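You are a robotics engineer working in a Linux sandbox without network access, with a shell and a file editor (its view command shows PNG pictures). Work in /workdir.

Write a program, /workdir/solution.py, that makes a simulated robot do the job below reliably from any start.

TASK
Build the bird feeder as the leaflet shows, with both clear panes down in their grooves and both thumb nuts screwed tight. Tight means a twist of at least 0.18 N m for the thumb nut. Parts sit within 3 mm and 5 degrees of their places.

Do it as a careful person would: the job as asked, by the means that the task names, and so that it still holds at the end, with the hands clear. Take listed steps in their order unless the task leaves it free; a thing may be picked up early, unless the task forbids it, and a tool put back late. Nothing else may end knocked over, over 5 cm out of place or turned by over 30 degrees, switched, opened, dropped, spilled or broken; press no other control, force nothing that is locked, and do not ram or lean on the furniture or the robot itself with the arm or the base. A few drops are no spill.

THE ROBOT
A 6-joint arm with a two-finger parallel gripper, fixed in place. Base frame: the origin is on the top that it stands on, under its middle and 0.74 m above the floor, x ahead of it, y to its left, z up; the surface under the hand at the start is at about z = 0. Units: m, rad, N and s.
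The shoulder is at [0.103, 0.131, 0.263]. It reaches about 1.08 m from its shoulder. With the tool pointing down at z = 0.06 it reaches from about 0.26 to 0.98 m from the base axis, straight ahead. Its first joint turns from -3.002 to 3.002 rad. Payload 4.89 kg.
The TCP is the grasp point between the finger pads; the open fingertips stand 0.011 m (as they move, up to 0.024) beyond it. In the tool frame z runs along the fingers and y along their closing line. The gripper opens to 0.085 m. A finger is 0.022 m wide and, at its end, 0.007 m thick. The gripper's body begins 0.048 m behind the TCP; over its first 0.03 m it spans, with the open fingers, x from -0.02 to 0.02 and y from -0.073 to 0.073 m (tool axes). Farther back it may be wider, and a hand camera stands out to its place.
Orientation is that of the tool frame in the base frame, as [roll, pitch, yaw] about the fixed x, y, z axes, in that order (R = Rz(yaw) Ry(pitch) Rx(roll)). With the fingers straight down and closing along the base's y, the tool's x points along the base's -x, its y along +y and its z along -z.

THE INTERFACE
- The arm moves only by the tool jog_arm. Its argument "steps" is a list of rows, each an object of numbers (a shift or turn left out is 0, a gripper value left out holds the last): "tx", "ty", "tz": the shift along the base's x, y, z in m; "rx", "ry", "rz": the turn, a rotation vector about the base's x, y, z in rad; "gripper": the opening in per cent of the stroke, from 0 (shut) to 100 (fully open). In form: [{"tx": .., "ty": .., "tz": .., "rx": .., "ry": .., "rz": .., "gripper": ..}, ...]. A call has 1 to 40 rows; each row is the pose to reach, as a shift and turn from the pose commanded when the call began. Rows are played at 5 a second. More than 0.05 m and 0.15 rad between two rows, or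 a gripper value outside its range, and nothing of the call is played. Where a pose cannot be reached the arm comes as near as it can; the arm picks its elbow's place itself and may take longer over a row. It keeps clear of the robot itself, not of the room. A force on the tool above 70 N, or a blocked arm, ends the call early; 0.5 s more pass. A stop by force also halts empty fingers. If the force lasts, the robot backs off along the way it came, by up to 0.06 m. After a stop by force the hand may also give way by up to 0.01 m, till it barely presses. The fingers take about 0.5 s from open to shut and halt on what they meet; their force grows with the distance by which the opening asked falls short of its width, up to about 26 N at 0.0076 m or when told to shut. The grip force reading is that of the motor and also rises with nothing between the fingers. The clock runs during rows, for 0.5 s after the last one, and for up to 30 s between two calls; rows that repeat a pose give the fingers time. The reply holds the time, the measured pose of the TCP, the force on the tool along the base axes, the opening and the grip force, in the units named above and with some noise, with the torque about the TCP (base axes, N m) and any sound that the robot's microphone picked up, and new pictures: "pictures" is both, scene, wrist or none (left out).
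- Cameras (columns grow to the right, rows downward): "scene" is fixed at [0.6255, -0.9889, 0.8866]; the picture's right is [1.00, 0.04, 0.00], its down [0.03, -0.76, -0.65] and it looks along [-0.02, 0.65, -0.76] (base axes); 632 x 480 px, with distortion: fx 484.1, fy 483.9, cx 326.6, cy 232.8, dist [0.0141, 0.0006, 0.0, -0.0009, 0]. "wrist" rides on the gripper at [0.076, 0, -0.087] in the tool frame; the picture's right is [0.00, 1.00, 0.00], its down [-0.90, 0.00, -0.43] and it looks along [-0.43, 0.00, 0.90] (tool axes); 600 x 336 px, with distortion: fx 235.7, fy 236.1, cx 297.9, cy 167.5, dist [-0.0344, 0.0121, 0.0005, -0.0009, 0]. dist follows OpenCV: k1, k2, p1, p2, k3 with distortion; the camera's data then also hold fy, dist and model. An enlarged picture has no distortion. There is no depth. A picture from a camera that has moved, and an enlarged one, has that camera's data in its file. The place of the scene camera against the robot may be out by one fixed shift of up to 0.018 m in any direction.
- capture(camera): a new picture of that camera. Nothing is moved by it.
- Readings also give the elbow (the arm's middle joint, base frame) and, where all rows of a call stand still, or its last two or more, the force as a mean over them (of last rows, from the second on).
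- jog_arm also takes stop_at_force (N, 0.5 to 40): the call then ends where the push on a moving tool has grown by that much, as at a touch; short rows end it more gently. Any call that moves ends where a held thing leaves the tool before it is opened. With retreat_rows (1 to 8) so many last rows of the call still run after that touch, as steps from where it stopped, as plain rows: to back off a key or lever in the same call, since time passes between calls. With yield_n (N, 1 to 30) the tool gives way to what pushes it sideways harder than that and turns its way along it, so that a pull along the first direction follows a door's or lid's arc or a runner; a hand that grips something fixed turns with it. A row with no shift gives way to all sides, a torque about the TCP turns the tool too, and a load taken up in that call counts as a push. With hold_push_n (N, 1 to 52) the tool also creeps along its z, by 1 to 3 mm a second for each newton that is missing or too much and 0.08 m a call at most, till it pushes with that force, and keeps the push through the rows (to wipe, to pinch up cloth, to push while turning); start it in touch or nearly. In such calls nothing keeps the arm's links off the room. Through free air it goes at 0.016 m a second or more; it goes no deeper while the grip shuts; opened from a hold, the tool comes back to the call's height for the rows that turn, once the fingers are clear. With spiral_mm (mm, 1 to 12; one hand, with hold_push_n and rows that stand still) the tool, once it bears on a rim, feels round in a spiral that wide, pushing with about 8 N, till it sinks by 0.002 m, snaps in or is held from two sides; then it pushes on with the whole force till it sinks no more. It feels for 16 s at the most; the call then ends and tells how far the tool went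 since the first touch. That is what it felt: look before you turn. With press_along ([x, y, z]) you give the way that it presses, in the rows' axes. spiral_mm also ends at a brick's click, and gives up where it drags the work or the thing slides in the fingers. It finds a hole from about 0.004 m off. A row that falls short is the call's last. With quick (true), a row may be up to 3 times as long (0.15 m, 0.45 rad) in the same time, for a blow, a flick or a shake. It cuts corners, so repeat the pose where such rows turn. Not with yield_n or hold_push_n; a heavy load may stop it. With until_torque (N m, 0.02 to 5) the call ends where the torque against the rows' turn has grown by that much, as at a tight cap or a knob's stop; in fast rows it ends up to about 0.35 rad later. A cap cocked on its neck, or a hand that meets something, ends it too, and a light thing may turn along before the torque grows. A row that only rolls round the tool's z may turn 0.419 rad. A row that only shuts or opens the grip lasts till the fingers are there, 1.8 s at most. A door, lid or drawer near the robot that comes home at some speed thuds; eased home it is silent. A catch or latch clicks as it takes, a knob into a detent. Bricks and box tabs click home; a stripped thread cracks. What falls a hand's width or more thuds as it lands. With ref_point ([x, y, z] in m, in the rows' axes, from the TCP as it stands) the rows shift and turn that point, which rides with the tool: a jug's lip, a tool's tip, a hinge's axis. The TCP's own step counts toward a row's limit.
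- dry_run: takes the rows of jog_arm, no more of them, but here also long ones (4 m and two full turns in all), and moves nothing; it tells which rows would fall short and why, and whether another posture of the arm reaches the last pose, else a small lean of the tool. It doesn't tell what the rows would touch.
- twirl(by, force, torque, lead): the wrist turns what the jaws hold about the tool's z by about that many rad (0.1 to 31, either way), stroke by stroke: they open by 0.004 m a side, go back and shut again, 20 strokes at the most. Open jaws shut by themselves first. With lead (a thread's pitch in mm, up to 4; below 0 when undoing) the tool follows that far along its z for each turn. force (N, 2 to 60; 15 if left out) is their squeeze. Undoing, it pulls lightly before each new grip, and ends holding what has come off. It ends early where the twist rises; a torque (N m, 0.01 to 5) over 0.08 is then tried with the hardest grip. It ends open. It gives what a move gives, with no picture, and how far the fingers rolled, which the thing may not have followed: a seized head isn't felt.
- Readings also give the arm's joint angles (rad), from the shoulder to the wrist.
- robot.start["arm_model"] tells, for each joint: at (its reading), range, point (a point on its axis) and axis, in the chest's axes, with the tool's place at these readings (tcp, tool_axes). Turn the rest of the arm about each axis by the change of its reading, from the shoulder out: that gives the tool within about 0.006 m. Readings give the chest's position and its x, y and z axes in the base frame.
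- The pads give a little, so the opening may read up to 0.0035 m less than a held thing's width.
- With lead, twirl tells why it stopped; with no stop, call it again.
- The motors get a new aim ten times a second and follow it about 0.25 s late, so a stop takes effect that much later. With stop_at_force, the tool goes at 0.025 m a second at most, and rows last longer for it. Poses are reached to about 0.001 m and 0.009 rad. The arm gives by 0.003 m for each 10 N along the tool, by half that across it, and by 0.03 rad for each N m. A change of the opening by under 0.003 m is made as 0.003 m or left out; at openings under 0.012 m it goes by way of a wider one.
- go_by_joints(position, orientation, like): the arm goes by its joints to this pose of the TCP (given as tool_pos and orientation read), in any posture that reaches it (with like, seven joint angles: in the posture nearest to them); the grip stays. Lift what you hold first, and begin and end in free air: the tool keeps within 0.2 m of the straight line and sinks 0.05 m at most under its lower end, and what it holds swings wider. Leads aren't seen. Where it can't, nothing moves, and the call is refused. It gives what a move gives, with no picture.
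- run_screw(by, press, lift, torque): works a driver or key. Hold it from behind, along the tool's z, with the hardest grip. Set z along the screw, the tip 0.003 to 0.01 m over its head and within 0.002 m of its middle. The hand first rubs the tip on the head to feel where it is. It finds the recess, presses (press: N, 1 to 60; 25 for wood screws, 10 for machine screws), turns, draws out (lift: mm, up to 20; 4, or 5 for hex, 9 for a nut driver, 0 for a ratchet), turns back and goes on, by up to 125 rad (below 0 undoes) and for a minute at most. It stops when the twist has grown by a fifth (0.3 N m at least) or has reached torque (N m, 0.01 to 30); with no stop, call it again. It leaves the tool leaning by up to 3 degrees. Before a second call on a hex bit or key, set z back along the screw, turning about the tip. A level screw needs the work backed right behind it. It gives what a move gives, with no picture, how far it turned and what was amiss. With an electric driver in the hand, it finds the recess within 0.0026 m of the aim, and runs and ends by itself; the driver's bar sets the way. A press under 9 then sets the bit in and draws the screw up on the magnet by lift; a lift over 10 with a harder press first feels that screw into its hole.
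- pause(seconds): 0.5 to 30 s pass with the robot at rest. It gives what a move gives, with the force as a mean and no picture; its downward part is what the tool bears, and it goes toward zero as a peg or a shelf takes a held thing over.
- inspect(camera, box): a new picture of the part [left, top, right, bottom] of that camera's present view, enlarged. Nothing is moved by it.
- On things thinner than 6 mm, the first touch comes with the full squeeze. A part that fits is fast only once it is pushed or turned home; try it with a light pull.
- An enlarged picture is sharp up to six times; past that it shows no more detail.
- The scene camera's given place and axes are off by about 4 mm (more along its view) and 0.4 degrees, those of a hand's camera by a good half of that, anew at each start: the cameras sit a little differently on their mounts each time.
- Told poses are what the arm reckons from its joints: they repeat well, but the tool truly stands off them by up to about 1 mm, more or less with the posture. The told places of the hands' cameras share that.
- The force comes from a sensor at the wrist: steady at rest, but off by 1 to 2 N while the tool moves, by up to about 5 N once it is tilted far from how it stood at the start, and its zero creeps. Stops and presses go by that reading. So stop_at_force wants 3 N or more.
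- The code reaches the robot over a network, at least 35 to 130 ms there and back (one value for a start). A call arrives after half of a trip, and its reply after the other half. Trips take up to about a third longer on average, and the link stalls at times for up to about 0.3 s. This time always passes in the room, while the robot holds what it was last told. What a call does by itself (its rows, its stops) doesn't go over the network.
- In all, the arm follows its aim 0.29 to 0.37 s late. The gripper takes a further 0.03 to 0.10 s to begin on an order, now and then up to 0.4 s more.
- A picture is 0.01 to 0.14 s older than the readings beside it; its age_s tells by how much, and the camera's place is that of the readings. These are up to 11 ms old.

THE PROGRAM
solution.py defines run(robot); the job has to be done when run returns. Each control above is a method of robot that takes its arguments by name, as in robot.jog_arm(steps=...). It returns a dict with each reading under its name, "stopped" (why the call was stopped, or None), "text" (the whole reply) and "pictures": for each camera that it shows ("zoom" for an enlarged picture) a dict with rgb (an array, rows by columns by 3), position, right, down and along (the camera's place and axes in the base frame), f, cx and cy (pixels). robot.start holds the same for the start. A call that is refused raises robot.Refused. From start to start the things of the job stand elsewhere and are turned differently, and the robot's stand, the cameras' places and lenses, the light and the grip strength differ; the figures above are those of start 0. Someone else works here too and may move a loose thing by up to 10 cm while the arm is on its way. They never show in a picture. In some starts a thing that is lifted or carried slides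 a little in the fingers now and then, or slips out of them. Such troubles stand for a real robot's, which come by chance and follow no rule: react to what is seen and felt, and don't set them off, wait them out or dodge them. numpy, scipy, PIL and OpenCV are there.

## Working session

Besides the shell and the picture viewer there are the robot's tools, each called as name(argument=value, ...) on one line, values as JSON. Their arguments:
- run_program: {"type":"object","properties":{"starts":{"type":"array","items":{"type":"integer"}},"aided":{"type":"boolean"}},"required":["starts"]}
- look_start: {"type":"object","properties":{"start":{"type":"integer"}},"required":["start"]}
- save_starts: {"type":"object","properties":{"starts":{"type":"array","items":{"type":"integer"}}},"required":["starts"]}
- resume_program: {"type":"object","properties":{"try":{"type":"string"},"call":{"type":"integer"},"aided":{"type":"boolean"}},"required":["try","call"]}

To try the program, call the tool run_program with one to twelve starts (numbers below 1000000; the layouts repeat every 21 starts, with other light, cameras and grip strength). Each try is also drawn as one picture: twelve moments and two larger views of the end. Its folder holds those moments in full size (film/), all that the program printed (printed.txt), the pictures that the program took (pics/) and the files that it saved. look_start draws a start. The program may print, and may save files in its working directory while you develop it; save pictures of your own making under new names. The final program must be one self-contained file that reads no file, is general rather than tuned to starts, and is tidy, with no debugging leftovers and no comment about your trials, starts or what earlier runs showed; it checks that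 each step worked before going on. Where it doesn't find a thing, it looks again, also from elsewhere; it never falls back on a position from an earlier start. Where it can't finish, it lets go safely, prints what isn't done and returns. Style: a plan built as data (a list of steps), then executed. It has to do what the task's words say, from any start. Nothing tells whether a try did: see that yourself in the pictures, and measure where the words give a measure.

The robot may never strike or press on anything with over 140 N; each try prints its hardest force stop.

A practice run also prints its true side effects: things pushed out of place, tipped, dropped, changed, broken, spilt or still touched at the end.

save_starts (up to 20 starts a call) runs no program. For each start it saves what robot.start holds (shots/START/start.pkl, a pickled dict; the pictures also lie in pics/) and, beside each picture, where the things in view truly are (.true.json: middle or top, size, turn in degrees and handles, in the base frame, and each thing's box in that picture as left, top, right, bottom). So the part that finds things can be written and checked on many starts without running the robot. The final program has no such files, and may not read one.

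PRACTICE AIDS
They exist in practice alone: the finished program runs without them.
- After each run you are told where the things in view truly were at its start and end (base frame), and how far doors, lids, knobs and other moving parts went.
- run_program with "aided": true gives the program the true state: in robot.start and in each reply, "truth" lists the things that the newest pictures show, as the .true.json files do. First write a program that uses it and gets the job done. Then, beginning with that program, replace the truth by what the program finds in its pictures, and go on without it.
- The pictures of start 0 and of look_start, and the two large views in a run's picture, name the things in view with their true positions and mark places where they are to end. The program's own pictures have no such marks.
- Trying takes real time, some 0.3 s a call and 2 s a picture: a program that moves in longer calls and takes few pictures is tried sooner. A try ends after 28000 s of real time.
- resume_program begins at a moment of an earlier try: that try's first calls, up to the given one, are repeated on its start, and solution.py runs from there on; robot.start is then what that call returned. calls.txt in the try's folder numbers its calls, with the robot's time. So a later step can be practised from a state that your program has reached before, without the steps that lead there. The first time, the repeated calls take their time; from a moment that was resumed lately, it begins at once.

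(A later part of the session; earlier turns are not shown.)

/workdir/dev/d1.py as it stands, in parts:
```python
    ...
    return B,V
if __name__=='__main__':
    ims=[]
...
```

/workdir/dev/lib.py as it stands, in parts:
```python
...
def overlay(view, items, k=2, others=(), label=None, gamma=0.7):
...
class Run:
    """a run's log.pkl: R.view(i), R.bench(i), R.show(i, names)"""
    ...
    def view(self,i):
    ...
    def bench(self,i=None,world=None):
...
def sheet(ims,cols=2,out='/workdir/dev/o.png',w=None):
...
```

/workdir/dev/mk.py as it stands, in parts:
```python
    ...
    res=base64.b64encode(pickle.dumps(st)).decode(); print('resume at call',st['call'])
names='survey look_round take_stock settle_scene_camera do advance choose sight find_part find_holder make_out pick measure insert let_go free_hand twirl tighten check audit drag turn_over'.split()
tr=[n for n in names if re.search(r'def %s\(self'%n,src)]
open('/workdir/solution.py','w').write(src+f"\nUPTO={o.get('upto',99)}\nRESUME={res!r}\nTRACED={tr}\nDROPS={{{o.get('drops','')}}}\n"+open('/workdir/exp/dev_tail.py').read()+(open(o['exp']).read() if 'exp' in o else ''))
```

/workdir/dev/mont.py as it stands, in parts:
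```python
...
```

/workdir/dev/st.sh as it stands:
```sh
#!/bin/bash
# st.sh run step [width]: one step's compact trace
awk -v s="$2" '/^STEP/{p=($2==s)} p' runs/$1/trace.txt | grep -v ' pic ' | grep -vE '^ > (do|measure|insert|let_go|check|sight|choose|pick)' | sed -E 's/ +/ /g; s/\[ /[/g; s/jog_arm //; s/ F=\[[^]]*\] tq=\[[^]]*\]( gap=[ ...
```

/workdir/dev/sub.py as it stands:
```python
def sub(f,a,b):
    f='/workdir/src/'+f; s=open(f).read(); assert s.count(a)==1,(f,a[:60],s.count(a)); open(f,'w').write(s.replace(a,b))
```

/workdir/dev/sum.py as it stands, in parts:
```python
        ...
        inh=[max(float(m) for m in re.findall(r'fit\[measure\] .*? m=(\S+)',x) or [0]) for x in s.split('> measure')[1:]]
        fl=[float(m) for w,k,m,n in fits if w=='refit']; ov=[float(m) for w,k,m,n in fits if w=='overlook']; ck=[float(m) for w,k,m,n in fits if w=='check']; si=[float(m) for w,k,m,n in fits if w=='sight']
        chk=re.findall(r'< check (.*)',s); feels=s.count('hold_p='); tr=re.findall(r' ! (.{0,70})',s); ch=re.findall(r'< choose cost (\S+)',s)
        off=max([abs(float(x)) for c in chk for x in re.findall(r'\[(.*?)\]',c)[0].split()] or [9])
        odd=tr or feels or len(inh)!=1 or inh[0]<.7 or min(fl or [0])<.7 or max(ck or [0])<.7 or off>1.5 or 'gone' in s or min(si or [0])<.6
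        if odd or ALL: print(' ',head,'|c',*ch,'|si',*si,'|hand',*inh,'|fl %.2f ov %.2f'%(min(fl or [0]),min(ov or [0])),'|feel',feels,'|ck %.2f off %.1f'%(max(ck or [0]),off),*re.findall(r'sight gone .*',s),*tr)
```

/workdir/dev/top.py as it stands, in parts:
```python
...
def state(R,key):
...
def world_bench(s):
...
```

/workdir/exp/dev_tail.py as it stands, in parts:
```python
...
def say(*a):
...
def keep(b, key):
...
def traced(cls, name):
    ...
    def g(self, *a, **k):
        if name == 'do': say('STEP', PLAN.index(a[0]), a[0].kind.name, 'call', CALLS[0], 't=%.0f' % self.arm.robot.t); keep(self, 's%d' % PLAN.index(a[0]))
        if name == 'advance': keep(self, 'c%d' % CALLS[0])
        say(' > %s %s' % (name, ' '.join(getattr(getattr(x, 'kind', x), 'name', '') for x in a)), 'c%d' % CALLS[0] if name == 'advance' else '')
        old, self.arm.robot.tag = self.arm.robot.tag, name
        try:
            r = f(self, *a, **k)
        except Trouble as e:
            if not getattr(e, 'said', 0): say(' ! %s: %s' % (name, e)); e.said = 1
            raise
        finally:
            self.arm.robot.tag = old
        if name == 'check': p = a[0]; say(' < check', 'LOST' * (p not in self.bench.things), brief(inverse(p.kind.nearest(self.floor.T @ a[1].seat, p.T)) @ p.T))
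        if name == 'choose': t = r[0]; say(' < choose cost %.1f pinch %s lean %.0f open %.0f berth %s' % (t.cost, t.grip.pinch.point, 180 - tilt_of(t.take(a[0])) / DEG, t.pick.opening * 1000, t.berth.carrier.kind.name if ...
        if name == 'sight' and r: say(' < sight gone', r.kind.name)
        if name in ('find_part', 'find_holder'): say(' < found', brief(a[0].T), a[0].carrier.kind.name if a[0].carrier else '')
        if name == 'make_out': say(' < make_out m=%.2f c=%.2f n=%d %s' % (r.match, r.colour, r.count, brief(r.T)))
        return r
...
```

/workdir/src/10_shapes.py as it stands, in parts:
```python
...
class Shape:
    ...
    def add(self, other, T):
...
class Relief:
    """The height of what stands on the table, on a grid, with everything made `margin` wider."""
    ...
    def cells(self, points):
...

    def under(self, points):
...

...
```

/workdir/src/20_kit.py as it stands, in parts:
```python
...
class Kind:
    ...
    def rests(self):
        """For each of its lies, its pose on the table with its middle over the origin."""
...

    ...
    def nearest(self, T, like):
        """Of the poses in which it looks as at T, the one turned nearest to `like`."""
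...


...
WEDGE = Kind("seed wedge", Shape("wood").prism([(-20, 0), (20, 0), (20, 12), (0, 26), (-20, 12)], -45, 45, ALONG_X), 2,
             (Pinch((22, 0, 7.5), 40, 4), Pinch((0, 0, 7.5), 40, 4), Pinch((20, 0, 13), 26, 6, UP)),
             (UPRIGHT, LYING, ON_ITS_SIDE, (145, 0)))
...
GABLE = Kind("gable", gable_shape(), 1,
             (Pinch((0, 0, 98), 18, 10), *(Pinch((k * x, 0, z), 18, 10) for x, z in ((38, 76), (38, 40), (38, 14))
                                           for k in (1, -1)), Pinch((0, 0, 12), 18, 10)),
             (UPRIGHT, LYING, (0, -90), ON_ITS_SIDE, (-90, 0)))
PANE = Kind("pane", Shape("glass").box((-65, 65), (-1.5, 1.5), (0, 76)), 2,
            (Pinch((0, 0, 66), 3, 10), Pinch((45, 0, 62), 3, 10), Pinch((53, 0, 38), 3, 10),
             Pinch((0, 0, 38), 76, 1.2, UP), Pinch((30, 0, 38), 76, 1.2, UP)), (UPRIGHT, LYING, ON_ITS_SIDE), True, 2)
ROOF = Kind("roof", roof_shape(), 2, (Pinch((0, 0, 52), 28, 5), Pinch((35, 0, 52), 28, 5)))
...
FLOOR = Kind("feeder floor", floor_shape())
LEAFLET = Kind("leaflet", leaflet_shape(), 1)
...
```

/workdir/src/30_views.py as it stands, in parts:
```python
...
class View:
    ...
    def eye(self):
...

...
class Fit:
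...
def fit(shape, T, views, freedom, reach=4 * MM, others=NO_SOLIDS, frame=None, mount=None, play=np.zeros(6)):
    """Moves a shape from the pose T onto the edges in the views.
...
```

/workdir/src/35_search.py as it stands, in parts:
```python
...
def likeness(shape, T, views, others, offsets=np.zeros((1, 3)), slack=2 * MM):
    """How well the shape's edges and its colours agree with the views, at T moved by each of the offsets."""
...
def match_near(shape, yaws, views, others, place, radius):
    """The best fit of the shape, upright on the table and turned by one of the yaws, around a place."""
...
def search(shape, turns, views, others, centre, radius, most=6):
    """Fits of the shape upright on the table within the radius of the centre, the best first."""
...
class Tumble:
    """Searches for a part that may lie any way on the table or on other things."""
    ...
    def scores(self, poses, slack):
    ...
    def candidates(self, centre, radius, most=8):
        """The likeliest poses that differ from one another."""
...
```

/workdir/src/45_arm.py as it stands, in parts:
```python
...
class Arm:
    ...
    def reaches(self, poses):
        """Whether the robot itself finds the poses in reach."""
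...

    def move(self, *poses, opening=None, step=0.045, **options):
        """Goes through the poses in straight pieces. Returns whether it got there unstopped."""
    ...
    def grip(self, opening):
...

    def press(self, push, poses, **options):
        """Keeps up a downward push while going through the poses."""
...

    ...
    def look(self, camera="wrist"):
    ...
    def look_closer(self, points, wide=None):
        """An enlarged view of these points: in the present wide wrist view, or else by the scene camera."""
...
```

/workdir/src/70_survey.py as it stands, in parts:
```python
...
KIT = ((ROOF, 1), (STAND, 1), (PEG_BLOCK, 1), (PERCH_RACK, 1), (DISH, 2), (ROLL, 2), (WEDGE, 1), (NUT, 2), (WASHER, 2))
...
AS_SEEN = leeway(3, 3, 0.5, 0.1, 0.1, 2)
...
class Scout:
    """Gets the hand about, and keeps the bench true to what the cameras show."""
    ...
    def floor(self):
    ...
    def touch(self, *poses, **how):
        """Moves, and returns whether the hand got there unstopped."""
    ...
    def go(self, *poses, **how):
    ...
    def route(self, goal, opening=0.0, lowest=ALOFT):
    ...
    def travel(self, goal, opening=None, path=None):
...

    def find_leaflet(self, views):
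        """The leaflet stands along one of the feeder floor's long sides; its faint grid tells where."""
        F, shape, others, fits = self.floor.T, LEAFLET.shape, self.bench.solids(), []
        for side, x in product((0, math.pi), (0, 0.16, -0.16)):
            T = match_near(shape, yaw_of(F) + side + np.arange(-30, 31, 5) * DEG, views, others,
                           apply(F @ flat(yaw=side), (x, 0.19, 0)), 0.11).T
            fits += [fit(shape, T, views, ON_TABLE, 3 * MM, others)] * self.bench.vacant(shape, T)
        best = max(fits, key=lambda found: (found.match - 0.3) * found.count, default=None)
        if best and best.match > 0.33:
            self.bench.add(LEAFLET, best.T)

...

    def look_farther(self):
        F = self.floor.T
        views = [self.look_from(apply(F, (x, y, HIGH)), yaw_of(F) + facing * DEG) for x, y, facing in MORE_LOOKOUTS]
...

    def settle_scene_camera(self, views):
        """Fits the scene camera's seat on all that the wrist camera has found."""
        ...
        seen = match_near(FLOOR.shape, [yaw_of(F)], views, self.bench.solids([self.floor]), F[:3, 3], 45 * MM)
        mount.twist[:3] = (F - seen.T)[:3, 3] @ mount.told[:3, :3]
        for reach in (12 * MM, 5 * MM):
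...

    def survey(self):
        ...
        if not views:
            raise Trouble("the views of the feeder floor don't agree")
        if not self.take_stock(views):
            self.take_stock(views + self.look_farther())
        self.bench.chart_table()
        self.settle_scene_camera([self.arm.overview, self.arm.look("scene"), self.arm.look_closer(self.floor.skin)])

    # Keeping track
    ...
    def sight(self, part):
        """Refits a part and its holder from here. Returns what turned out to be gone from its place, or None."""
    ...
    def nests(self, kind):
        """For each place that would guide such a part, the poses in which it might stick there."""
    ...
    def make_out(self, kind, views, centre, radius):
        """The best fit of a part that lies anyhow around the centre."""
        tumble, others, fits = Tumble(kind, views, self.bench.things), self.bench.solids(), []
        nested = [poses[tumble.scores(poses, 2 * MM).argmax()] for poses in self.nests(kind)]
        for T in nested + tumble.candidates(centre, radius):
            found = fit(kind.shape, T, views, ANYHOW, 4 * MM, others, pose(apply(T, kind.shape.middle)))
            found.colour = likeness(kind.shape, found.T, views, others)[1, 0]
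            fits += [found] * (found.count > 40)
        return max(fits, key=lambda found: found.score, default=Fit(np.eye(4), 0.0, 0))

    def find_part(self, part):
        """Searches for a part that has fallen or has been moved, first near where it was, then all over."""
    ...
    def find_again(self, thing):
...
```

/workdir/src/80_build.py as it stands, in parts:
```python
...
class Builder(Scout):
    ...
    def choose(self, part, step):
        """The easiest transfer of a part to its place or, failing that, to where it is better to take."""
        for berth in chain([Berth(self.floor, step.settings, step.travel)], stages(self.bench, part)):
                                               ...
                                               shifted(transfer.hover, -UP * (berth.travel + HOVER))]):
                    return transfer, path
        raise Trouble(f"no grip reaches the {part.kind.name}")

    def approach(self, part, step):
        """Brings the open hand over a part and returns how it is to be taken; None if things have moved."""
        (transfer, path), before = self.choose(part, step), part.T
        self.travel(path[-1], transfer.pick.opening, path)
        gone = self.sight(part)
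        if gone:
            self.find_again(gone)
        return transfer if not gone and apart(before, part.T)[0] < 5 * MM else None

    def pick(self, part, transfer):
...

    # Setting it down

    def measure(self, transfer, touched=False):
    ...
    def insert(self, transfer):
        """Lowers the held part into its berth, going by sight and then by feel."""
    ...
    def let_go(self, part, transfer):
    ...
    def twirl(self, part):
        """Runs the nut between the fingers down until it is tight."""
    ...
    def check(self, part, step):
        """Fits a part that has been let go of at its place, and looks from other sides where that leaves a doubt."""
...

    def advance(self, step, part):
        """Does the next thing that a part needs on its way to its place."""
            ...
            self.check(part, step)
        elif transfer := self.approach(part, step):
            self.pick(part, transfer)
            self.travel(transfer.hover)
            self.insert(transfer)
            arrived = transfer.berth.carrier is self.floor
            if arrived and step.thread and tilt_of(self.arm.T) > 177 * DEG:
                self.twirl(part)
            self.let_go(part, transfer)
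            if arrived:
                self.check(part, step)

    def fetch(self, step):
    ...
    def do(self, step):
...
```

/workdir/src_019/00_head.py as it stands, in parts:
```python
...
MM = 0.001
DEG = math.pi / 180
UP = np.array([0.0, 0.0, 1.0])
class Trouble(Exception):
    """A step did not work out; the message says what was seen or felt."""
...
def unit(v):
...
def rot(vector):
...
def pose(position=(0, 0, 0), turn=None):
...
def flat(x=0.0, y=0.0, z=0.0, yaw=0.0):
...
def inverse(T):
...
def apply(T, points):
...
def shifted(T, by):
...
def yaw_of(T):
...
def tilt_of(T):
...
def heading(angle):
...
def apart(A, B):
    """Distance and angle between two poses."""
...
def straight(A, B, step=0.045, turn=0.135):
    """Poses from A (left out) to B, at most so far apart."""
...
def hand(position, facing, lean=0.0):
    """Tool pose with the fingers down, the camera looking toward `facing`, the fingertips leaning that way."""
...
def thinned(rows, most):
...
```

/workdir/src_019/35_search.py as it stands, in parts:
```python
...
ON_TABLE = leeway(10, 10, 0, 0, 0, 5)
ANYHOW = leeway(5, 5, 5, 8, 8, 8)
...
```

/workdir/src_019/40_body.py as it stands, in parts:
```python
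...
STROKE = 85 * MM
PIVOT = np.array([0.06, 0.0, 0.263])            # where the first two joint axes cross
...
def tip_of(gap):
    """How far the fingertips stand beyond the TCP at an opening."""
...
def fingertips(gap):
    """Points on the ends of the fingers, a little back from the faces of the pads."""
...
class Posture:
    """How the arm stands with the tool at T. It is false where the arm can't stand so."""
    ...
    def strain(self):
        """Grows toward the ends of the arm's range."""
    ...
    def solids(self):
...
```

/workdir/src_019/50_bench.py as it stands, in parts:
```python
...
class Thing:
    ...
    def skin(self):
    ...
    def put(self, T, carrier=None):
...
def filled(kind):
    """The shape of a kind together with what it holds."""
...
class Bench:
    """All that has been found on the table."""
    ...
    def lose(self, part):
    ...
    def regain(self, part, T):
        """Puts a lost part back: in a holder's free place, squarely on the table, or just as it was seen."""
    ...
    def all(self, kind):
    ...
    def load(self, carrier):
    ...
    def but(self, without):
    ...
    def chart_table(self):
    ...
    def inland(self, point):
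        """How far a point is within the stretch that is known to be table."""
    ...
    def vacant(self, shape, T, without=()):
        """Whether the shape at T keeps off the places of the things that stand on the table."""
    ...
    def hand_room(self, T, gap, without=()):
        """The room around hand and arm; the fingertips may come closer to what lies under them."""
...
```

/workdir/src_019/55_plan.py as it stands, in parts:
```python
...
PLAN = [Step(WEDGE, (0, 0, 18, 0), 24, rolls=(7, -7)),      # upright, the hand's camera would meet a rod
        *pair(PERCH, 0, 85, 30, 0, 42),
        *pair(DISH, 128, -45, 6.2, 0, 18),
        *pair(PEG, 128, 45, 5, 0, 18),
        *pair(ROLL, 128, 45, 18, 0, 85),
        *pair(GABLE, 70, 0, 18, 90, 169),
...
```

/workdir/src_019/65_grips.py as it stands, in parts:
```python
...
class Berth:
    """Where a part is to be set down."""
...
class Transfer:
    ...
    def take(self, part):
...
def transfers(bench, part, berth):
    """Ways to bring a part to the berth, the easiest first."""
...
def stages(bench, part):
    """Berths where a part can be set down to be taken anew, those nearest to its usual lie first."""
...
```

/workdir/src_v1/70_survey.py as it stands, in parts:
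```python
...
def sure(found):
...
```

```bash
cd /workdir; cat > dev/t16.py <<'EOF'
exec(open('/workdir/dev/lib.py').read())
import types
ims=[]
for run in sys.argv[1:]:
    R=Run(run); L=R.log; W,_=state(R,'s0')
    idx=[i for i,l in enumerate(L) if l['tag']=='look_round'][:10]
    V=[R.view(i) for i in idx if not L[i]['zoom']]
    sc=[R.view(0)]+[R.view(i) for i,l in enumerate(L) if l['tag']=='survey' and i>0][-2:]
    B=Bench(); F=B.add(FLOOR,W.all(FLOOR)[0].T); out=''; t0=time.time()
    S=Scout.__new__(Scout); S.bench=B; S.arm=types.SimpleNamespace(mounts=R.mounts); R.mounts['scene'].twist=np.zeros(6); S.settle_scene_camera(sc)
    items=[]
    for side, x in ((side, x) for side in (0,) for x in (0, 0.16, -0.16)):
        T=match_near(LEAFLET.shape, yaw_of(F.T) + side + np.arange(-30, 31, 5) * DEG, V, B.solids(), apply(F.T @ flat(yaw=side), (x, 0.19, 0)), 0.11).T
        f=fit(LEAFLET.shape,T,V,ON_TABLE,3*MM,B.solids()); d=apart(f.T,W.all(LEAFLET)[0].T)[0]
        g=fit(LEAFLET.shape,f.T,sc[:2],ON_TABLE,6*MM,B.solids())
        out+=' %s%.2f/%d=%d|%.2f/%d'%('*' if d<.015 else '(%d)'%(d*1000) if d<.2 else '',f.match,f.count,(f.match-.3)*f.count,g.match,g.count)
    print(run,out)
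    if run[-2:] in ('t5','12','14'): ims.append(overlay(sc[0],[(LEAFLET.shape,W.all(LEAFLET)[0].T)],1,B.solids()))
if ims: sheet(ims,3)
EOF
(python3 dev/t16.py 019_start{1,4,15,7,13,16} > /tmp/a.txt &); python3 dev/t16.py 019_start{5,14,17,19} 018_start{3,12}; sleep 3; cat /tmp/a.txt
```

```text
019_start5  *0.35/627=31|0.55/793 *0.35/627=31|0.55/793 (89)0.48/545=99|0.35/793
019_start14  *0.45/334=48|0.57/466 (53)0.38/312=24|0.40/492 (82)0.59/307=88|0.45/427
019_start17  *0.49/654=122|0.57/916 *0.49/655=122|0.57/916 *0.49/654=121|0.57/916
019_start19  *0.47/716=119|0.60/725 (53)0.34/808=29|0.44/700 (83)0.41/629=66|0.41/745
018_start3  *0.60/608=185|0.58/892 *0.47/621=103|0.58/892 (81)0.53/603=135|0.44/826
018_start12  *0.58/631=176|0.63/673 (78)0.67/552=204|0.47/670 (85)0.58/689=191|0.48/641
019_start1  *0.53/751=170|0.58/916 *0.52/758=164|0.58/916 (79)0.50/750=148|0.43/916
019_start4  *0.35/471=25|0.56/790 (83)0.34/396=15|0.43/870 *0.35/471=25|0.55/790
019_start15  *0.53/412=96|0.59/916 (86)0.50/363=72|0.41/916 (163)0.55/356=89|0.33/916
019_start7  *0.45/680=102|0.53/681 *0.45/680=103|0.53/681 (81)0.41/668=72|0.39/721
019_start13  *0.58/692=191|0.53/904 *0.53/692=160|0.49/908 (91)0.44/592=85|0.39/874
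019_start16  *0.51/633=134|0.57/916 *0.52/626=135|0.56/916 *0.51/633=134|0.56/916
```

View /workdir/dev/o.png

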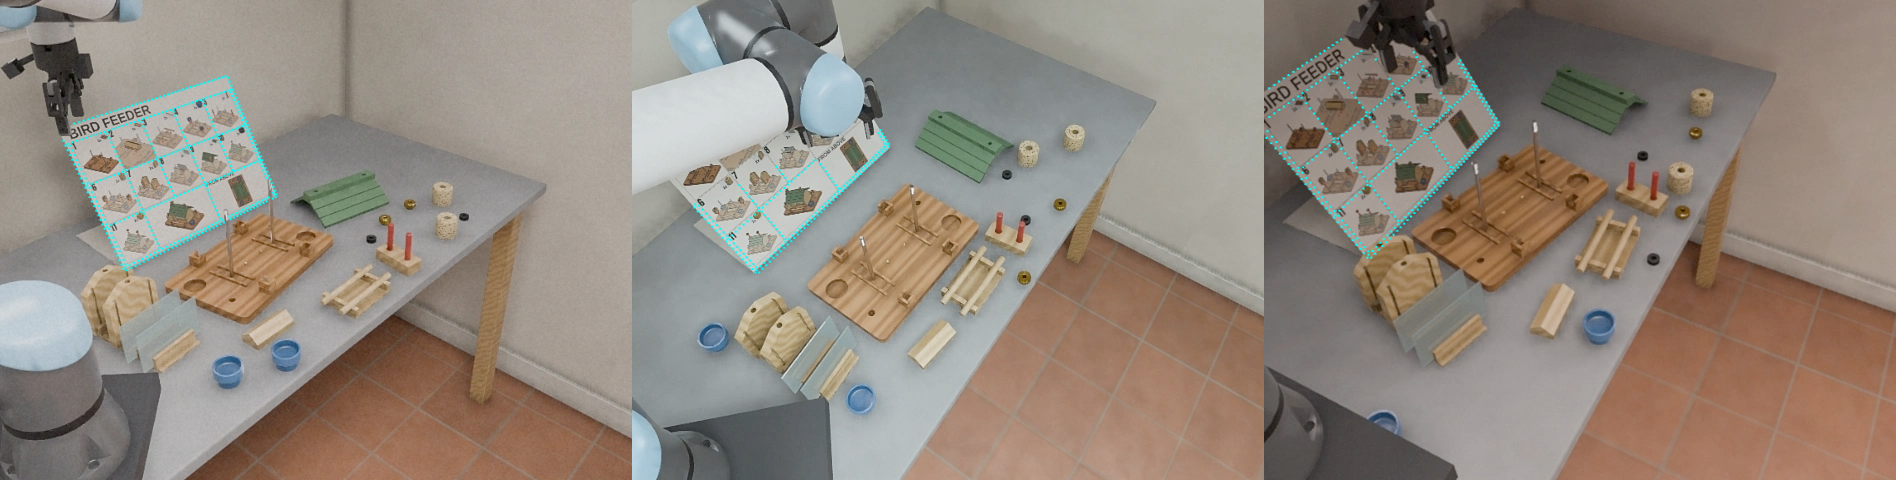

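```bash
cd /workdir; cat > /tmp/e.py <<'EOF'
exec(open('/workdir/dev/sub.py').read())
s=open('/workdir/src/70_survey.py').read()
i,j=s.index('    def find_leaflet('),s.index('    def look_farther(')
s=s[:i]+'''    def find_leaflet(self, views, overviews):
        """The leaflet stands along a long side of the feeder floor. The overviews tell its columns apart."""
        F, shape, others, fits = self.floor.T, LEAFLET.shape, self.bench.solids(), []
        for side, x in product((0, math.pi), (0, 0.16, -0.16)):
            near = match_near(shape, yaw_of(F) + side + np.arange(-30, 31, 5) * DEG, views, others,
                              apply(F @ flat(yaw=side), (x, 0.19, 0)), 0.11)
            for T in (near.T @ flat(column * 82 * MM) for column in (0, 1, -1)):
                far = fit(shape, T, overviews, AS_SEEN, 6 * MM, others)
                score = 0.2 * near.match + (far.match if far.count > 200 else near.match)
                fits += [Fit(T, score, far.count)] * self.bench.vacant(shape, T)
        best = max(fits, key=lambda found: found.match, default=None)
        if best and best.match > 0.42:
            self.bench.add(LEAFLET, best.T)

    def take_stock(self, views):
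        """Adds what the views show of the kit, and returns whether that is all of it."""
        for kind, count in KIT:
            if len(self.bench.all(kind)) < count:
                shape, others = filled(kind), self.bench.solids()
                for found in search(shape, kind.turns, views, others, self.floor.place, 0.68, 3 + 3 * count):
                    if sure(found) and len(self.bench.all(kind)) < count and self.bench.vacant(shape, found.T):
                        self.bench.add(kind, found.T)
        return all(len(self.bench.all(kind)) == count for kind, count in KIT)

'''+s[j:]
open('/workdir/src/70_survey.py','w').write(s)
sub('70_survey.py','''        if not self.take_stock(views):
            self.take_stock(views + self.look_farther())
        self.bench.chart_table()
        self.settle_scene_camera([self.arm.overview, self.arm.look("scene"), self.arm.look_closer(self.floor.skin)])
''','''        overviews = [self.arm.overview, self.arm.look("scene"), self.arm.look_closer(self.floor.skin)]
        self.settle_scene_camera(overviews)
        self.find_leaflet(views, overviews[:2])
        if not self.take_stock(views) or not self.bench.all(LEAFLET):
            views += self.look_farther()
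            if not self.bench.all(LEAFLET):
                self.find_leaflet(views, [self.arm.look("scene")])
            self.take_stock(views)
        self.bench.chart_table()
        self.settle_scene_camera(overviews)
''')
sub('70_survey.py','''        mount.twist[:3] = (F - seen.T)[:3, 3] @ mount.told[:3, :3]''','''        mount.twist[:3] += (F - seen.T)[:3, 3] @ mount.told[:3, :3]''')
EOF
python3 /tmp/e.py
cat > exp/x_drag.py <<'EOF'
def experiment(b):
    arm=b.arm; part=b.bench.all(ROOF)[0]
    out=unit((part.place-PIVOT)*[1,1,0]); facing=math.atan2(out[1],out[0])
    top=apply(part.T,(0,0,.058))
    H=hand((0,0,0),facing,25*DEG); tips=apply(H,fingertips(0.0)); low=tips[tips[:,2]<tips[:,2].min()+1e-4].mean(0)
    H=shifted(H,top-low)
    b.travel(shifted(H,UP*.03),0.0); arm.grip(0.0); arm.look(); arm.look_closer(part.skin)
    arm.move(shifted(H,-UP*.003),step=1.5*MM,stop_at_force=4)
    for k in range(3):
        arm.press(5,straight(arm.aim,shifted(arm.aim,-out*.02),.004)); arm.look()
    arm.look_closer(part.skin)
    arm.move(shifted(arm.aim,UP*.04))
EOF
python3 dev/mk.py resume=019_start13:s13 exp=exp/x_drag.py
```

```text
resume at call 587
```

```bash
cd /workdir; cat > exp/x_drag.py <<'EOF'
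def dragit(b,part,top,way,lean):
    arm=b.arm; out=unit((part.place-PIVOT)*[1,1,0]); facing=math.atan2(out[1],out[0])
    H=hand((0,0,0),facing,lean*DEG); tips=apply(H,fingertips(0.0)); low=tips[tips[:,2]<tips[:,2].min()+1e-4].mean(0)
    H=shifted(H,top-low)
    b.travel(shifted(H,UP*.03),0.0); arm.grip(0.0); arm.look()
    arm.move(shifted(H,-UP*.003),step=1.5*MM,stop_at_force=4)
    for k in range(2):
        arm.press(5,straight(arm.aim,shifted(arm.aim,way/2),.004)); arm.look()
    arm.move(shifted(arm.aim,UP*.04)); before=part.T
    b.find_part(part); say('DRAGGED',part.kind.name,way*1000,(part.T-before)[:3,3]*1000,yaw_of(inverse(before)@part.kind.nearest(part.T,before))/DEG)
def experiment(b):
    b.survey(); arm=b.arm; part=b.bench.all(ROOF)[0]
    out=unit((part.place-PIVOT)*[1,1,0])
    dragit(b,part,apply(part.T,(0,0,.058)),-out*.025,25)
    part=b.bench.all(WEDGE)[0]
    dragit(b,part,apply(part.T,(0,0,.026)),-b.floor.T[:3,1]*.015,0)
    b.do(PLAN[0]); b.do(PLAN[1]); b.do(PLAN[2]); b.do(PLAN[3]); b.do(PLAN[4]); keep(b,'end')
EOF
python3 dev/mk.py exp=exp/x_drag.py
```

```text
(no output)
```

run_program(starts=[13], aided=true)

```text
start 13: the program ran to its end; ended at 294 s after 184 calls; force stops 0; side effects: none; picture: runs/020_start13/film.png
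truly, at the start (base frame, m): feeder floor middle [0.542, -0.256, 0.085], turned -39.0 degrees; gable middle [0.303, -0.126, 0.061], turned -133.0 degrees; hopper pane middle [0.242, -0.191, 0.044], turned -43.0 degrees; perch middle [0.408, -0.431, 0.02], turned -54.0 degrees; suet peg middle [0.514, -0.559, 0.045], turned -81.0 degrees; suet roll middle [0.693, -0.631, 0.023], turned -159.0 degrees; water dish middle [0.233, -0.305, 0.017], turned -30.0 degrees; sealing washer middle [0.809, -0.363, 0.005], turned 12.0 degrees; gable middle [0.341, -0.084, 0.061], turned -133.0 degrees; hopper pane middle [0.27, -0.162, 0.044], turned -43.0 degrees; perch middle [0.444, -0.405, 0.02], turned -54.0 degrees; suet peg middle [0.562, -0.551, 0.045], turned -81.0 degrees; suet roll middle [0.843, -0.703, 0.023], turned -164.0 degrees; water dish middle [0.361, 0.072, 0.017], turned -38.0 degrees; sealing washer middle [0.628, -0.494, 0.005], turned -54.0 degrees; seed wedge middle [0.316, -0.326, 0.013], turned 38.0 degrees
truly, at the end (base frame, m): feeder floor middle [0.542, -0.256, 0.085], turned -39.0 degrees; gable middle [0.303, -0.126, 0.061], turned -133.0 degrees; hopper pane middle [0.242, -0.191, 0.044], turned -43.0 degrees; perch middle [0.489, -0.321, 0.036], turned -39.0 degrees; suet peg middle [0.514, -0.559, 0.045], turned -81.0 degrees; suet roll middle [0.693, -0.631, 0.023], turned -159.0 degrees; water dish middle [0.613, -0.371, 0.023], turned 9.0 degrees; sealing washer middle [0.809, -0.363, 0.005], turned 12.0 degrees; gable middle [0.341, -0.084, 0.061], turned -133.0 degrees; hopper pane middle [0.27, -0.162, 0.044], turned -43.0 degrees; perch middle [0.596, -0.191, 0.036], turned -39.0 degrees; suet peg middle [0.562, -0.551, 0.045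], turned -81.0 degrees; suet roll middle [0.843, -0.703, 0.023], turned -164.0 degrees; water dish middle [0.472, -0.14, 0.023], turned -73.0 degrees; sealing washer middle [0.628, -0.494, 0.005], turned -54.0 degrees; seed wedge middle [0.542, -0.255, 0.031], turned 141.0 degrees
left [5, 6, 7, 8, 9, 10, 11, 12, 13, 14, 15, 16, 17] t=294
```

```bash
cd /workdir; grep -E 'DRAG|hold_p|make_out|cpu' runs/020_start13/trace.txt | cut -c1-330; python3 dev/sum.py -a 020_start13; dev/st.sh 020_start13 1 230 | tail -12
```

```text
   (cpu 36 s)
   #34 jog_arm n=4 hold_p=5 d=[-10.7   6.4   0. ] t=79 at [ 845.2 -471.9   82.6] F=[ 1.5 -2.5  4. ] tq=[0.17, -0.02, 0.03] gap=0.0 g=27 
   #36 jog_arm n=4 hold_p=5 d=[-10.7   6.4   0. ] t=81 at [ 834.9 -465.2   82.7] F=[ 2.7 -2.   4.3] tq=[0.19, 0.06, 0.03] gap=0.0 g=24 
 > make_out roof    
 < make_out m=0.89 c=0.99 n=3456 [ 835.6 -465.7   -1.4] [0.41, -0.58, 52.79]
DRAGGED roof [-21.4  12.9   0. ] [-20.1  11.8   0. ] -0.33068653598760717
   #58 jog_arm n=2 hold_p=5 d=[-4.8 -5.8  0. ] t=120 at [ 313.  -328.4   49.2] F=[2.2 1.5 5.9] tq=[0.1, -0.01, -0.01] gap=0.0 g=24 
   #60 jog_arm n=2 hold_p=5 d=[-4.8 -5.8  0. ] t=121 at [ 308.4 -334.8   49.2] F=[1.8 2.3 6.2] tq=[0.02, -0.06, 0.0] gap=0.0 g=24 
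 > make_out seed wedge    
 < make_out m=0.84 c=0.76 n=1209 [ 308.6 -335.8    0. ] [0.58, -0.27, -142.02]
DRAGGED seed wedge [ -9.5 -11.6  -0. ] [ -9.2 -12.7   0. ] -0.033956564901230495
== 020_start13 cpu ['36']
  0 seed wedge call 76 t=140 |c 1.5 |si 0.86 |hand 0.96 |fl 0.82 ov 0.67 |feel 0 |ck 0.00 off 0.8
  1 perch call 97 t=175 |c 0.0 |si 0.95 |hand 0.97 |fl 0.87 ov 0.66 |feel 0 |ck 0.00 off 0.4
  2 perch call 119 t=205 |c 0.1 |si 0.94 |hand 0.94 |fl 0.83 ov 0.73 |feel 0 |ck 0.00 off 0.2
  3 water dish call 141 t=231 |c 0.0 |si 0.82 |hand 0.74 |fl 0.85 ov 0.67 |feel 0 |ck 0.00 off 0.4
  4 water dish call 163 t=264 |c 0.3 |si 0.88 |hand 0.79 |fl 0.73 ov 0.67 |feel 0 |ck 0.00 off 0.3
 fit[refit] feeder floor m=0.87 n=777 moved [-0.2 -0.6 -1.1] [0.08, -0.03, -0.09]
 fit[measure] perch m=0.97 n=245 moved [-1.6 1. 0.1] [0.29, -0.17, -0.0]
 #112 n=2 stop_a=8 d=[-0.5 -1.1 -3. ] at [595.1 -189.6 75.5] F=[-0.1 -0.2 0.1] gap=11.9 g=34 
 #113 n=12 stop_a=5 d=[0.1 0. -14.5] at [595.5 -189.7 61.6] F=[-0.2 -0.5 0.3] gap=11.9 g=34 
 #114 n=10 stop_a=6 d=[-0. 0. -9.1] at [595.5 -189.7 53.1] F=[-0.6 -0.1 2.6] gap=11.9 g=34 
 #115 n=2 d=[0. 0. 0.] at [595.3 -189.5 51.8] gap=27.5 g=0 
 #116 n=4 d=[0. 0. 32.9] at [595.2 -189.7 84.7] gap=27.5 g=0 
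 fit[refit] feeder floor m=0.87 n=1032 moved [-0.2 0.2 -1. ] [0.11, -0.0, -0.03]
 fit[judge] perch m=0.98 n=312 moved [0.1 -0.1 -0.4] [0.04, -0.1, -0.0]
 fit[judge] perch m=0.78 n=322 moved [0.8 -0.1 -0.4] [0.06, -0.02, -0.0]
 fit[judge] perch m=0.81 n=324 moved [2.6 -0.2 -0.5] [0.05, -0.07, 0.0]
 < check [0.1 -0.1 -0.4] [0.04, -0.1, 0.0]
```

```bash
cd /workdir
cat > src/67_shifts.py <<'EOF'


# ---------------------------------------------------------------- parts that no grip reaches

SKEW = 76 * MM              # between a gable's side and the slope across from it, near the top


def drags(bench, part):
    """Ways to slide a part to a roomier or handier place: the shut hand's pose on its top, and the shift."""
    relief, still = Relief(bench.but([part])), np.zeros(3)
    taken = relief.heights > part.skin[:, 2].min() + 3 * MM
    room = (ndimage.distance_transform_edt(~taken) - ndimage.distance_transform_edt(taken)) * relief.CELL
    top = part.place * [1, 1, 0] + UP * Relief([part]).under(part.place)

    def spare(shift):
        return min(room[relief.cells(part.skin + shift)].min(), bench.inland(top + shift) + 20 * MM)

    def worth(shift):
        awkward = max(abs(math.hypot(*(top + shift - PIVOT)[:2]) - 0.58) - 0.22, 0)
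        return min(spare(shift), 0.08) - awkward - 0.1 * np.linalg.norm(shift)

    shifts = [heading(angle * DEG) * far * MM for angle in range(0, 360, 15) for far in (15, 30, 50, 80, 120)]
    shifts = [shift for shift in shifts if worth(shift) > worth(still)
              and min(spare(shift * share) for share in np.linspace(0.1, 1, 10)) >= min(spare(still), 8 * MM)]
    for lean in (0, 15, -15, 30, -30, 45, -45, 60, -60):
        hands = [hand(still, facing * DEG, lean * DEG) for facing in range(0, 360, 20)]
        hands = [shifted(H, top - apply(H, (-11 * MM * np.sign(lean), 0, tip_of(0)))) for H in hands]
        for H in sorted(filter(Posture, hands), key=lambda H: Posture(H).strain()):
            if all(bench.hand_room(shifted(H, -H[:3, 2] * back), 0.0, (part,)) > 3 * MM for back in (0, 0.03, 0.07)):
                for shift in sorted(shifts, key=worth, reverse=True)[:20]:
                    steps = (shift / 3, shift / 1.5, shift, shift + UP * 0.04)
                    if all(bench.hand_room(shifted(H, step), 0.0, (part,)) > 3 * MM for step in steps):
                        yield H, shift
                        break


def tilts(bench, part):
    """Ways to tip a gable that lies flat up about its foot: the hand's poses, and the gable's last one.

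    It is too wide for the fingers, except between one side and the slope across from it.
    """
    down = np.array([0, -np.sign(part.T[2, 1]), 0])
    hinge = part.T @ pose(down * 9 * MM)
    turns = [hinge @ pose(turn=rot(np.cross(down, UP) * angle * DEG)) @ inverse(hinge) for angle in range(0, 91, 5)]
    if abs(part.T[2, 1]) < 0.97 or bench.room(apply(turns[-1], part.skin) + UP * 5 * MM, 0.0, (part,)) < 2 * MM:
        return
    for lean, side, flip in product(np.array([30, 40, 20, 10]) * DEG, (1, -1), (1, -1)):
        footward = np.array([0.462 * side, 0, -0.887])
        along, upper = (down * math.cos(a) + footward * math.sin(a) for a in (lean, lean + math.pi / 2))
        corner = np.array([-16.4 * side, 0, 89.9]) * MM + down * min(7 - 22 * math.sin(lean), 0) * MM
        tool = part.T @ pose(corner - 11 * MM * upper - tip_of(SKEW) * along,
                             np.column_stack([flip * upper, np.cross(along, flip * upper), along]))
        path = [shifted(tool, UP * 0.05), *(turn @ tool for turn in turns)]
        path.append(shifted(path[-1], -0.05 * (turns[-1] @ part.T)[:3, :3] @ footward))
        rolls = [Posture(T).roll for T in path]
        if abs(np.diff(rolls)).max() < 0.5 and all(bench.hand_room(T, STROKE, (part,)) > 1.5 * MM for T in path):
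            yield path, turns[-1] @ part.T
EOF
cat > /tmp/e.py <<'EOF'
exec(open('/workdir/dev/sub.py').read())
sub('80_build.py','''        """The easiest transfer of a part to its place or, failing that, to where it is better to take."""''','''        """The easiest transfer of a part to its place or else to where it is better to take, and the way to it."""''')
sub('80_build.py','''                    return transfer, path
        raise Trouble(f"no grip reaches the {part.kind.name}")

    def approach(self, part, step):
        """Brings the open hand over a part and returns how it is to be taken; None if things have moved."""
        (transfer, path), before = self.choose(part, step), part.T
        self.travel(path[-1], transfer.pick.opening, path)
        gone = self.sight(part)
        if gone:
            self.find_again(gone)
        return transfer if not gone and apart(before, part.T)[0] < 5 * MM else None
''','''                    return transfer, path
        return None

    def approach(self, part, path, opening):
        """Brings the hand over a part and returns whether all is still where it was."""
        before = part.T
        self.travel(path[-1], opening, path)
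        gone = self.sight(part)
        if gone:
            self.find_again(gone)
        return not gone and apart(before, part.T)[0] < 5 * MM
''')
sub('80_build.py','''    # Setting it down
''','''    def drag(self, part):
        """Slides a part with the fingertips to where it may be easier to take. Returns whether there was a way."""
        arm = self.arm
        for H, shift in islice(drags(self.bench, part), 8):
            path = self.route(shifted(H, -H[:3, 2] * 0.07))
            if path and arm.reaches([*thinned(path, 30), H, shifted(H, shift)]):
                if self.approach(part, path, 0.0):
                    self.go(shifted(H, UP * 8 * MM), step=10 * MM)
                    if not self.touch(shifted(H, -UP * 22 * MM), step=1.5 * MM, stop_at_force=4):
                        arm.press(6, straight(arm.aim, shifted(arm.aim, shift), 4 * MM))
                    part.put(shifted(part.T, (arm.T - H)[:3, 3] * [1, 1, 0]))
                    self.go(shifted(arm.aim, UP * 0.05), step=12 * MM)
                return True
        return False

    def stand_up(self, part):
        """Tips a gable that lies flat up onto its foot. Returns whether there was a way."""
        arm, before = self.arm, part.T
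        for (over, *arc, away), upright in islice(tilts(self.bench, part), 6):
            path = self.route(over, STROKE)
            if path and arm.reaches([*thinned(path, 18), *arc, away]):
                if self.approach(part, path, STROKE):
                    take, *arc, away, upright = (part.T @ inverse(before) @ T for T in (*arc, away, upright))
                    self.bench.lose(part)
                    arm.move(take, step=4 * MM, stop_at_force=6)
                    arm.grip(0.0)
                    if abs(arm.gap - SKEW) < 8 * MM and arm.move(*arc, stop_at_force=15):
                        self.bench.regain(part, upright)
                    arm.grip(STROKE)
                    self.go(shifted(arm.aim, (away - arc[-1])[:3, 3] if part in self.bench.things else UP * 0.05),
                            step=8 * MM)
                return True
        return False

    # Setting it down
''')
sub('80_build.py','''        elif transfer := self.approach(part, step):
            self.pick(part, transfer)
            self.travel(transfer.hover)
            self.insert(transfer)
            arrived = transfer.berth.carrier is self.floor
            if arrived and step.thread and tilt_of(self.arm.T) > 177 * DEG:
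                self.twirl(part)
            self.let_go(part, transfer)
            if arrived:
                self.check(part, step)
''','''        elif choice := self.choose(part, step):
            self.bring(part, step, *choice)
        elif part.carrier or not (part.kind is GABLE and self.stand_up(part) or self.drag(part)):
            self.bench.lose(part)
            raise Trouble(f"no grip reaches the {part.kind.name}")
''')
sub('80_build.py','''    def advance(self, step, part):''','''    def bring(self, part, step, transfer, path):
        """Takes a part and puts it in its place, or down where it is better to take."""
        if self.approach(part, path, transfer.pick.opening):
            self.pick(part, transfer)
            self.travel(transfer.hover)
            self.insert(transfer)
            arrived = transfer.berth.carrier is self.floor
            if arrived and step.thread and tilt_of(self.arm.T) > 177 * DEG:
                self.twirl(part)
            self.let_go(part, transfer)
            if arrived:
                self.check(part, step)

    def advance(self, step, part):''')
sub('70_survey.py','''        tumble, others, fits = Tumble(kind, views, self.bench.things), self.bench.solids(), []
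        nested = [poses[tumble.scores(poses, 2 * MM).argmax()] for poses in self.nests(kind)]
        for T in nested + tumble.candidates(centre, radius):
            found = fit(kind.shape, T, views, ANYHOW, 4 * MM, others, pose(apply(T, kind.shape.middle)))
            found.colour = likeness(kind.shape, found.T, views, others)[1, 0]
            fits += [found] * (found.count > 40)
        return max(fits, key=lambda found: found.score, default=Fit(np.eye(4), 0.0, 0))
''','''        tumble, others, shape = Tumble(kind, views, self.bench.things), self.bench.solids(), kind.shape

        def best_of(poses):
            fits = [fit(shape, T, views, ANYHOW, 4 * MM, others, pose(apply(T, shape.middle))) for T in poses]
            for found in fits:
                found.colour = likeness(shape, found.T, views, others)[1, 0]
            return max(fits, key=lambda found: found.score * (found.count > 40))

        nested = [poses[tumble.scores(poses, 2 * MM).argmax()] for poses in self.nests(kind)]
        middle = best_of(nested + tumble.candidates(centre, radius)).T @ pose(shape.middle)
        return best_of(middle @ pose(turn=rot(turn)) @ pose(-shape.middle) for turn in math.pi * np.eye(4)[:, 1:])
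''')
s=open('/workdir/exp/dev_tail.py').read()
s=s.replace("if name == 'choose': t = r[0]","if name == 'choose' and r: t = r[0]")
open('/workdir/exp/dev_tail.py','w').write(s)
s=open('/workdir/dev/mk.py').read().replace('drag turn_over','drag stand_up shows_from_all_sides'); open('/workdir/dev/mk.py','w').write(s)
s=open('/workdir/dev/sum.py').read().replace("w=='check'","w=='judge'").replace("odd=tr or","odd='> drag' in s or '> stand_up' in s or tr or").replace("*re.findall(r'sight gone .*',s),*tr)","*re.findall(r'sight gone .*|> drag|> stand_up|> shows',s)[:6],*tr[:4])"); open('/workdir/dev/sum.py','w').write(s)
EOF
python3 /tmp/e.py; sed -i 's/fit\\\[(measure|check)\\\]/fit\\[(measure|judge)\\]/g' dev/st.sh
cat > dev/t17.py <<'EOF'
"""drags for the no-grip cases; tilts for flat gables"""
exec(open('/workdir/dev/lib.py').read())
def upto(s,n):
    B=world_bench(s); F=B.all(FLOOR)[0]
    for k,step in enumerate(PLAN[:n+1]):
        part=min([p for p in B.all(step.kind) if p.carrier is not F],key=lambda p:math.dist(p.place,F.place))
        if k<n: part.put(F.T@step.seat,F)
    return B,F,part,step
def way(B,F,part,step):
    return next(transfers(B,part,Berth(F,step.settings,step.travel)),None) or next((t for b in stages(B,part) for t in transfers(B,part,b)),None)
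if __name__=='__main__' and sys.argv[1]=='bad':
  cases=[(upto(s,n),T) for s,n,T in pickle.load(open('/workdir/dev/bad2.pkl','rb'))+pickle.load(open('/workdir/dev/bad1.pkl','rb'))]
  B,S=state(Run('019_start4'),'end'); cases.append(((B,B.all(FLOOR)[0],B.all(WEDGE)[0],PLAN[0]),B.all(WEDGE)[0].T))
  for (B,F,part,step),T in cases:
    part.put(T); out=''; t0=time.time()
    for k in range(3):
        d=next(drags(B,part),None)
        if not d: out+=' no drag'; break
        part.put(shifted(part.T,d[1])); out+=' lean %.0f by %s'%(180-tilt_of(d[0])/DEG,(d[1][:2]*1000).round())
        if way(B,F,part,step): out+=' OK'; break
    print(part.kind.name,T[:2,3],out,'%.0fs'%(time.time()-t0))
if __name__=='__main__' and sys.argv[1]=='flat':
  rng=np.random.default_rng(int(sys.argv[2])); n=int(sys.argv[3])
  for s in sys.argv[4:]:
    for rep in range(3):
        B,F,part,step=upto(int(s),n); a,b=part.place,apply(F.T@step.seat,(0,0,0))
        for _ in range(500):
            T=flat(*(a+(b-a)*rng.random()+rng.normal(0,.07,3))[:2],0,rng.uniform(0,7))@part.kind.rests[-1 if part.kind is PANE else rng.choice([-1,-2])]
            if B.room(apply(T,part.kind.shape.skin),0.0,(part,))>2*MM and B.vacant(part.kind.shape,T,(part,)) and B.inland(apply(T,part.kind.shape.middle))>0: break
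        else: print(s,'no place'); continue
        part.put(T); out=''; t0=time.time()
        for k in range(6):
            w=way(B,F,part,step)
            if w and w.berth.carrier is F: out+=' OK'; break
            if w: part.put(w.berth.T@w.seat,w.berth.carrier); out+=' stage(%s,%s)'%(w.grip.pinch.point,w.berth.carrier.kind.name if w.berth.carrier else ''); continue
            t=part.kind is GABLE and next(tilts(B,part),None)
            if t: part.put(t[1]); out+=' tilt %.0f'%(180-tilt_of(t[0][0])/DEG); continue
            d=next(drags(B,part),None)
            if not d: out+=' STUCK'; break
            part.put(shifted(part.T,d[1])); out+=' drag %.0f'%(np.linalg.norm(d[1])*1000)
        print(s,'r %.2f'%math.hypot(*(T[:3,3]-PIVOT)[:2]),out,'%.0fs'%(time.time()-t0),flush=True)
EOF
(python3 dev/t17.py flat 1 9 1 3 5 7 13 15 17 19 > /tmp/a.txt 2>&1 &); python3 dev/t17.py bad; sleep 45; cat /tmp/a.txt
```

```text
water dish [ 0.2  -0.13]  no drag 0s
water dish [ 0.17 -0.02]  no drag 0s
suet roll [ 1.13 -0.19]  no drag 0s
suet roll [ 1.13 -0.15]  lean 45 by [-120.    0.] OK 0s
roof [1.01 0.11]  lean 15 by [-85. -85.] OK 0s
roof [ 1.06 -0.02]  lean 30 by [-116.   31.] OK 0s
suet roll [ 0.91 -0.68]  lean 45 by [-120.    0.] OK 0s
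roof [ 0.86 -0.48]  lean 15 by [-85. -85.] OK 0s
roof [ 0.92 -0.51]  lean 30 by [-116.  -31.] lean 15 by [-29.  -8.] OK 3s
roof [ 0.82 -0.52]  lean 15 by [-48. -13.] OK 0s
roof [ 0.91 -0.45]  lean 15 by [-104.  -60.] OK 0s
roof [ 0.77 -0.62]  lean 15 by [-60. 104.] OK 0s
suet roll [ 0.84 -0.75]  lean 45 by [-120.    0.] OK 0s
suet roll [ 0.87 -0.71]  no drag 0s
water dish [ 0.19 -0.12]  no drag 0s
water dish [ 0.19 -0.12]  no drag 0s
water dish [ 0.19 -0.08]  no drag 0s
suet roll [ 0.92 -0.67]  no drag 0s
roof [ 0.91 -0.45]  lean 15 by [-13.  48.] lean 15 by [-26.  15.] OK 1s
roof [ 0.96 -0.41]  lean 15 by [-77.  21.] OK 0s
roof [ 0.95 -0.54]  lean 30 by [-31. 116.] lean 15 by [-69.  40.] OK 1s
roof [ 1.  -0.5]  lean 45 by [-104.  -60.] lean 30 by [  0. 120.] lean 15 by [-40.  69.] OK 1s
seed wedge [ 0.36 -0.3 ]  lean 0 by [-48.  13.] OK 0s
1 r 0.47  tilt 30 OK 2s
1 r 0.65  drag 120 tilt 30 OK 4s
1 no place
3 r 0.20  drag 30 drag 15 STUCK 4s
3 r 0.47  drag 30 tilt 30 OK 3s
3 r 0.38  drag 30 drag 15 tilt 10 OK 4s
5 no place
5 r 0.25  drag 120 tilt 30 OK 4s
5 r 0.28  drag 80 drag 15 STUCK 6s
7 r 0.23  drag 120 tilt 40 OK 4s
7 no place
7 r 0.23  drag 120 tilt 30 OK 4s
13 r 0.37  drag 80 drag 30 STUCK 6s
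13 r 0.34  drag 80 drag 15 STUCK 6s
13 r 0.32  drag 30 STUCK 4s
```

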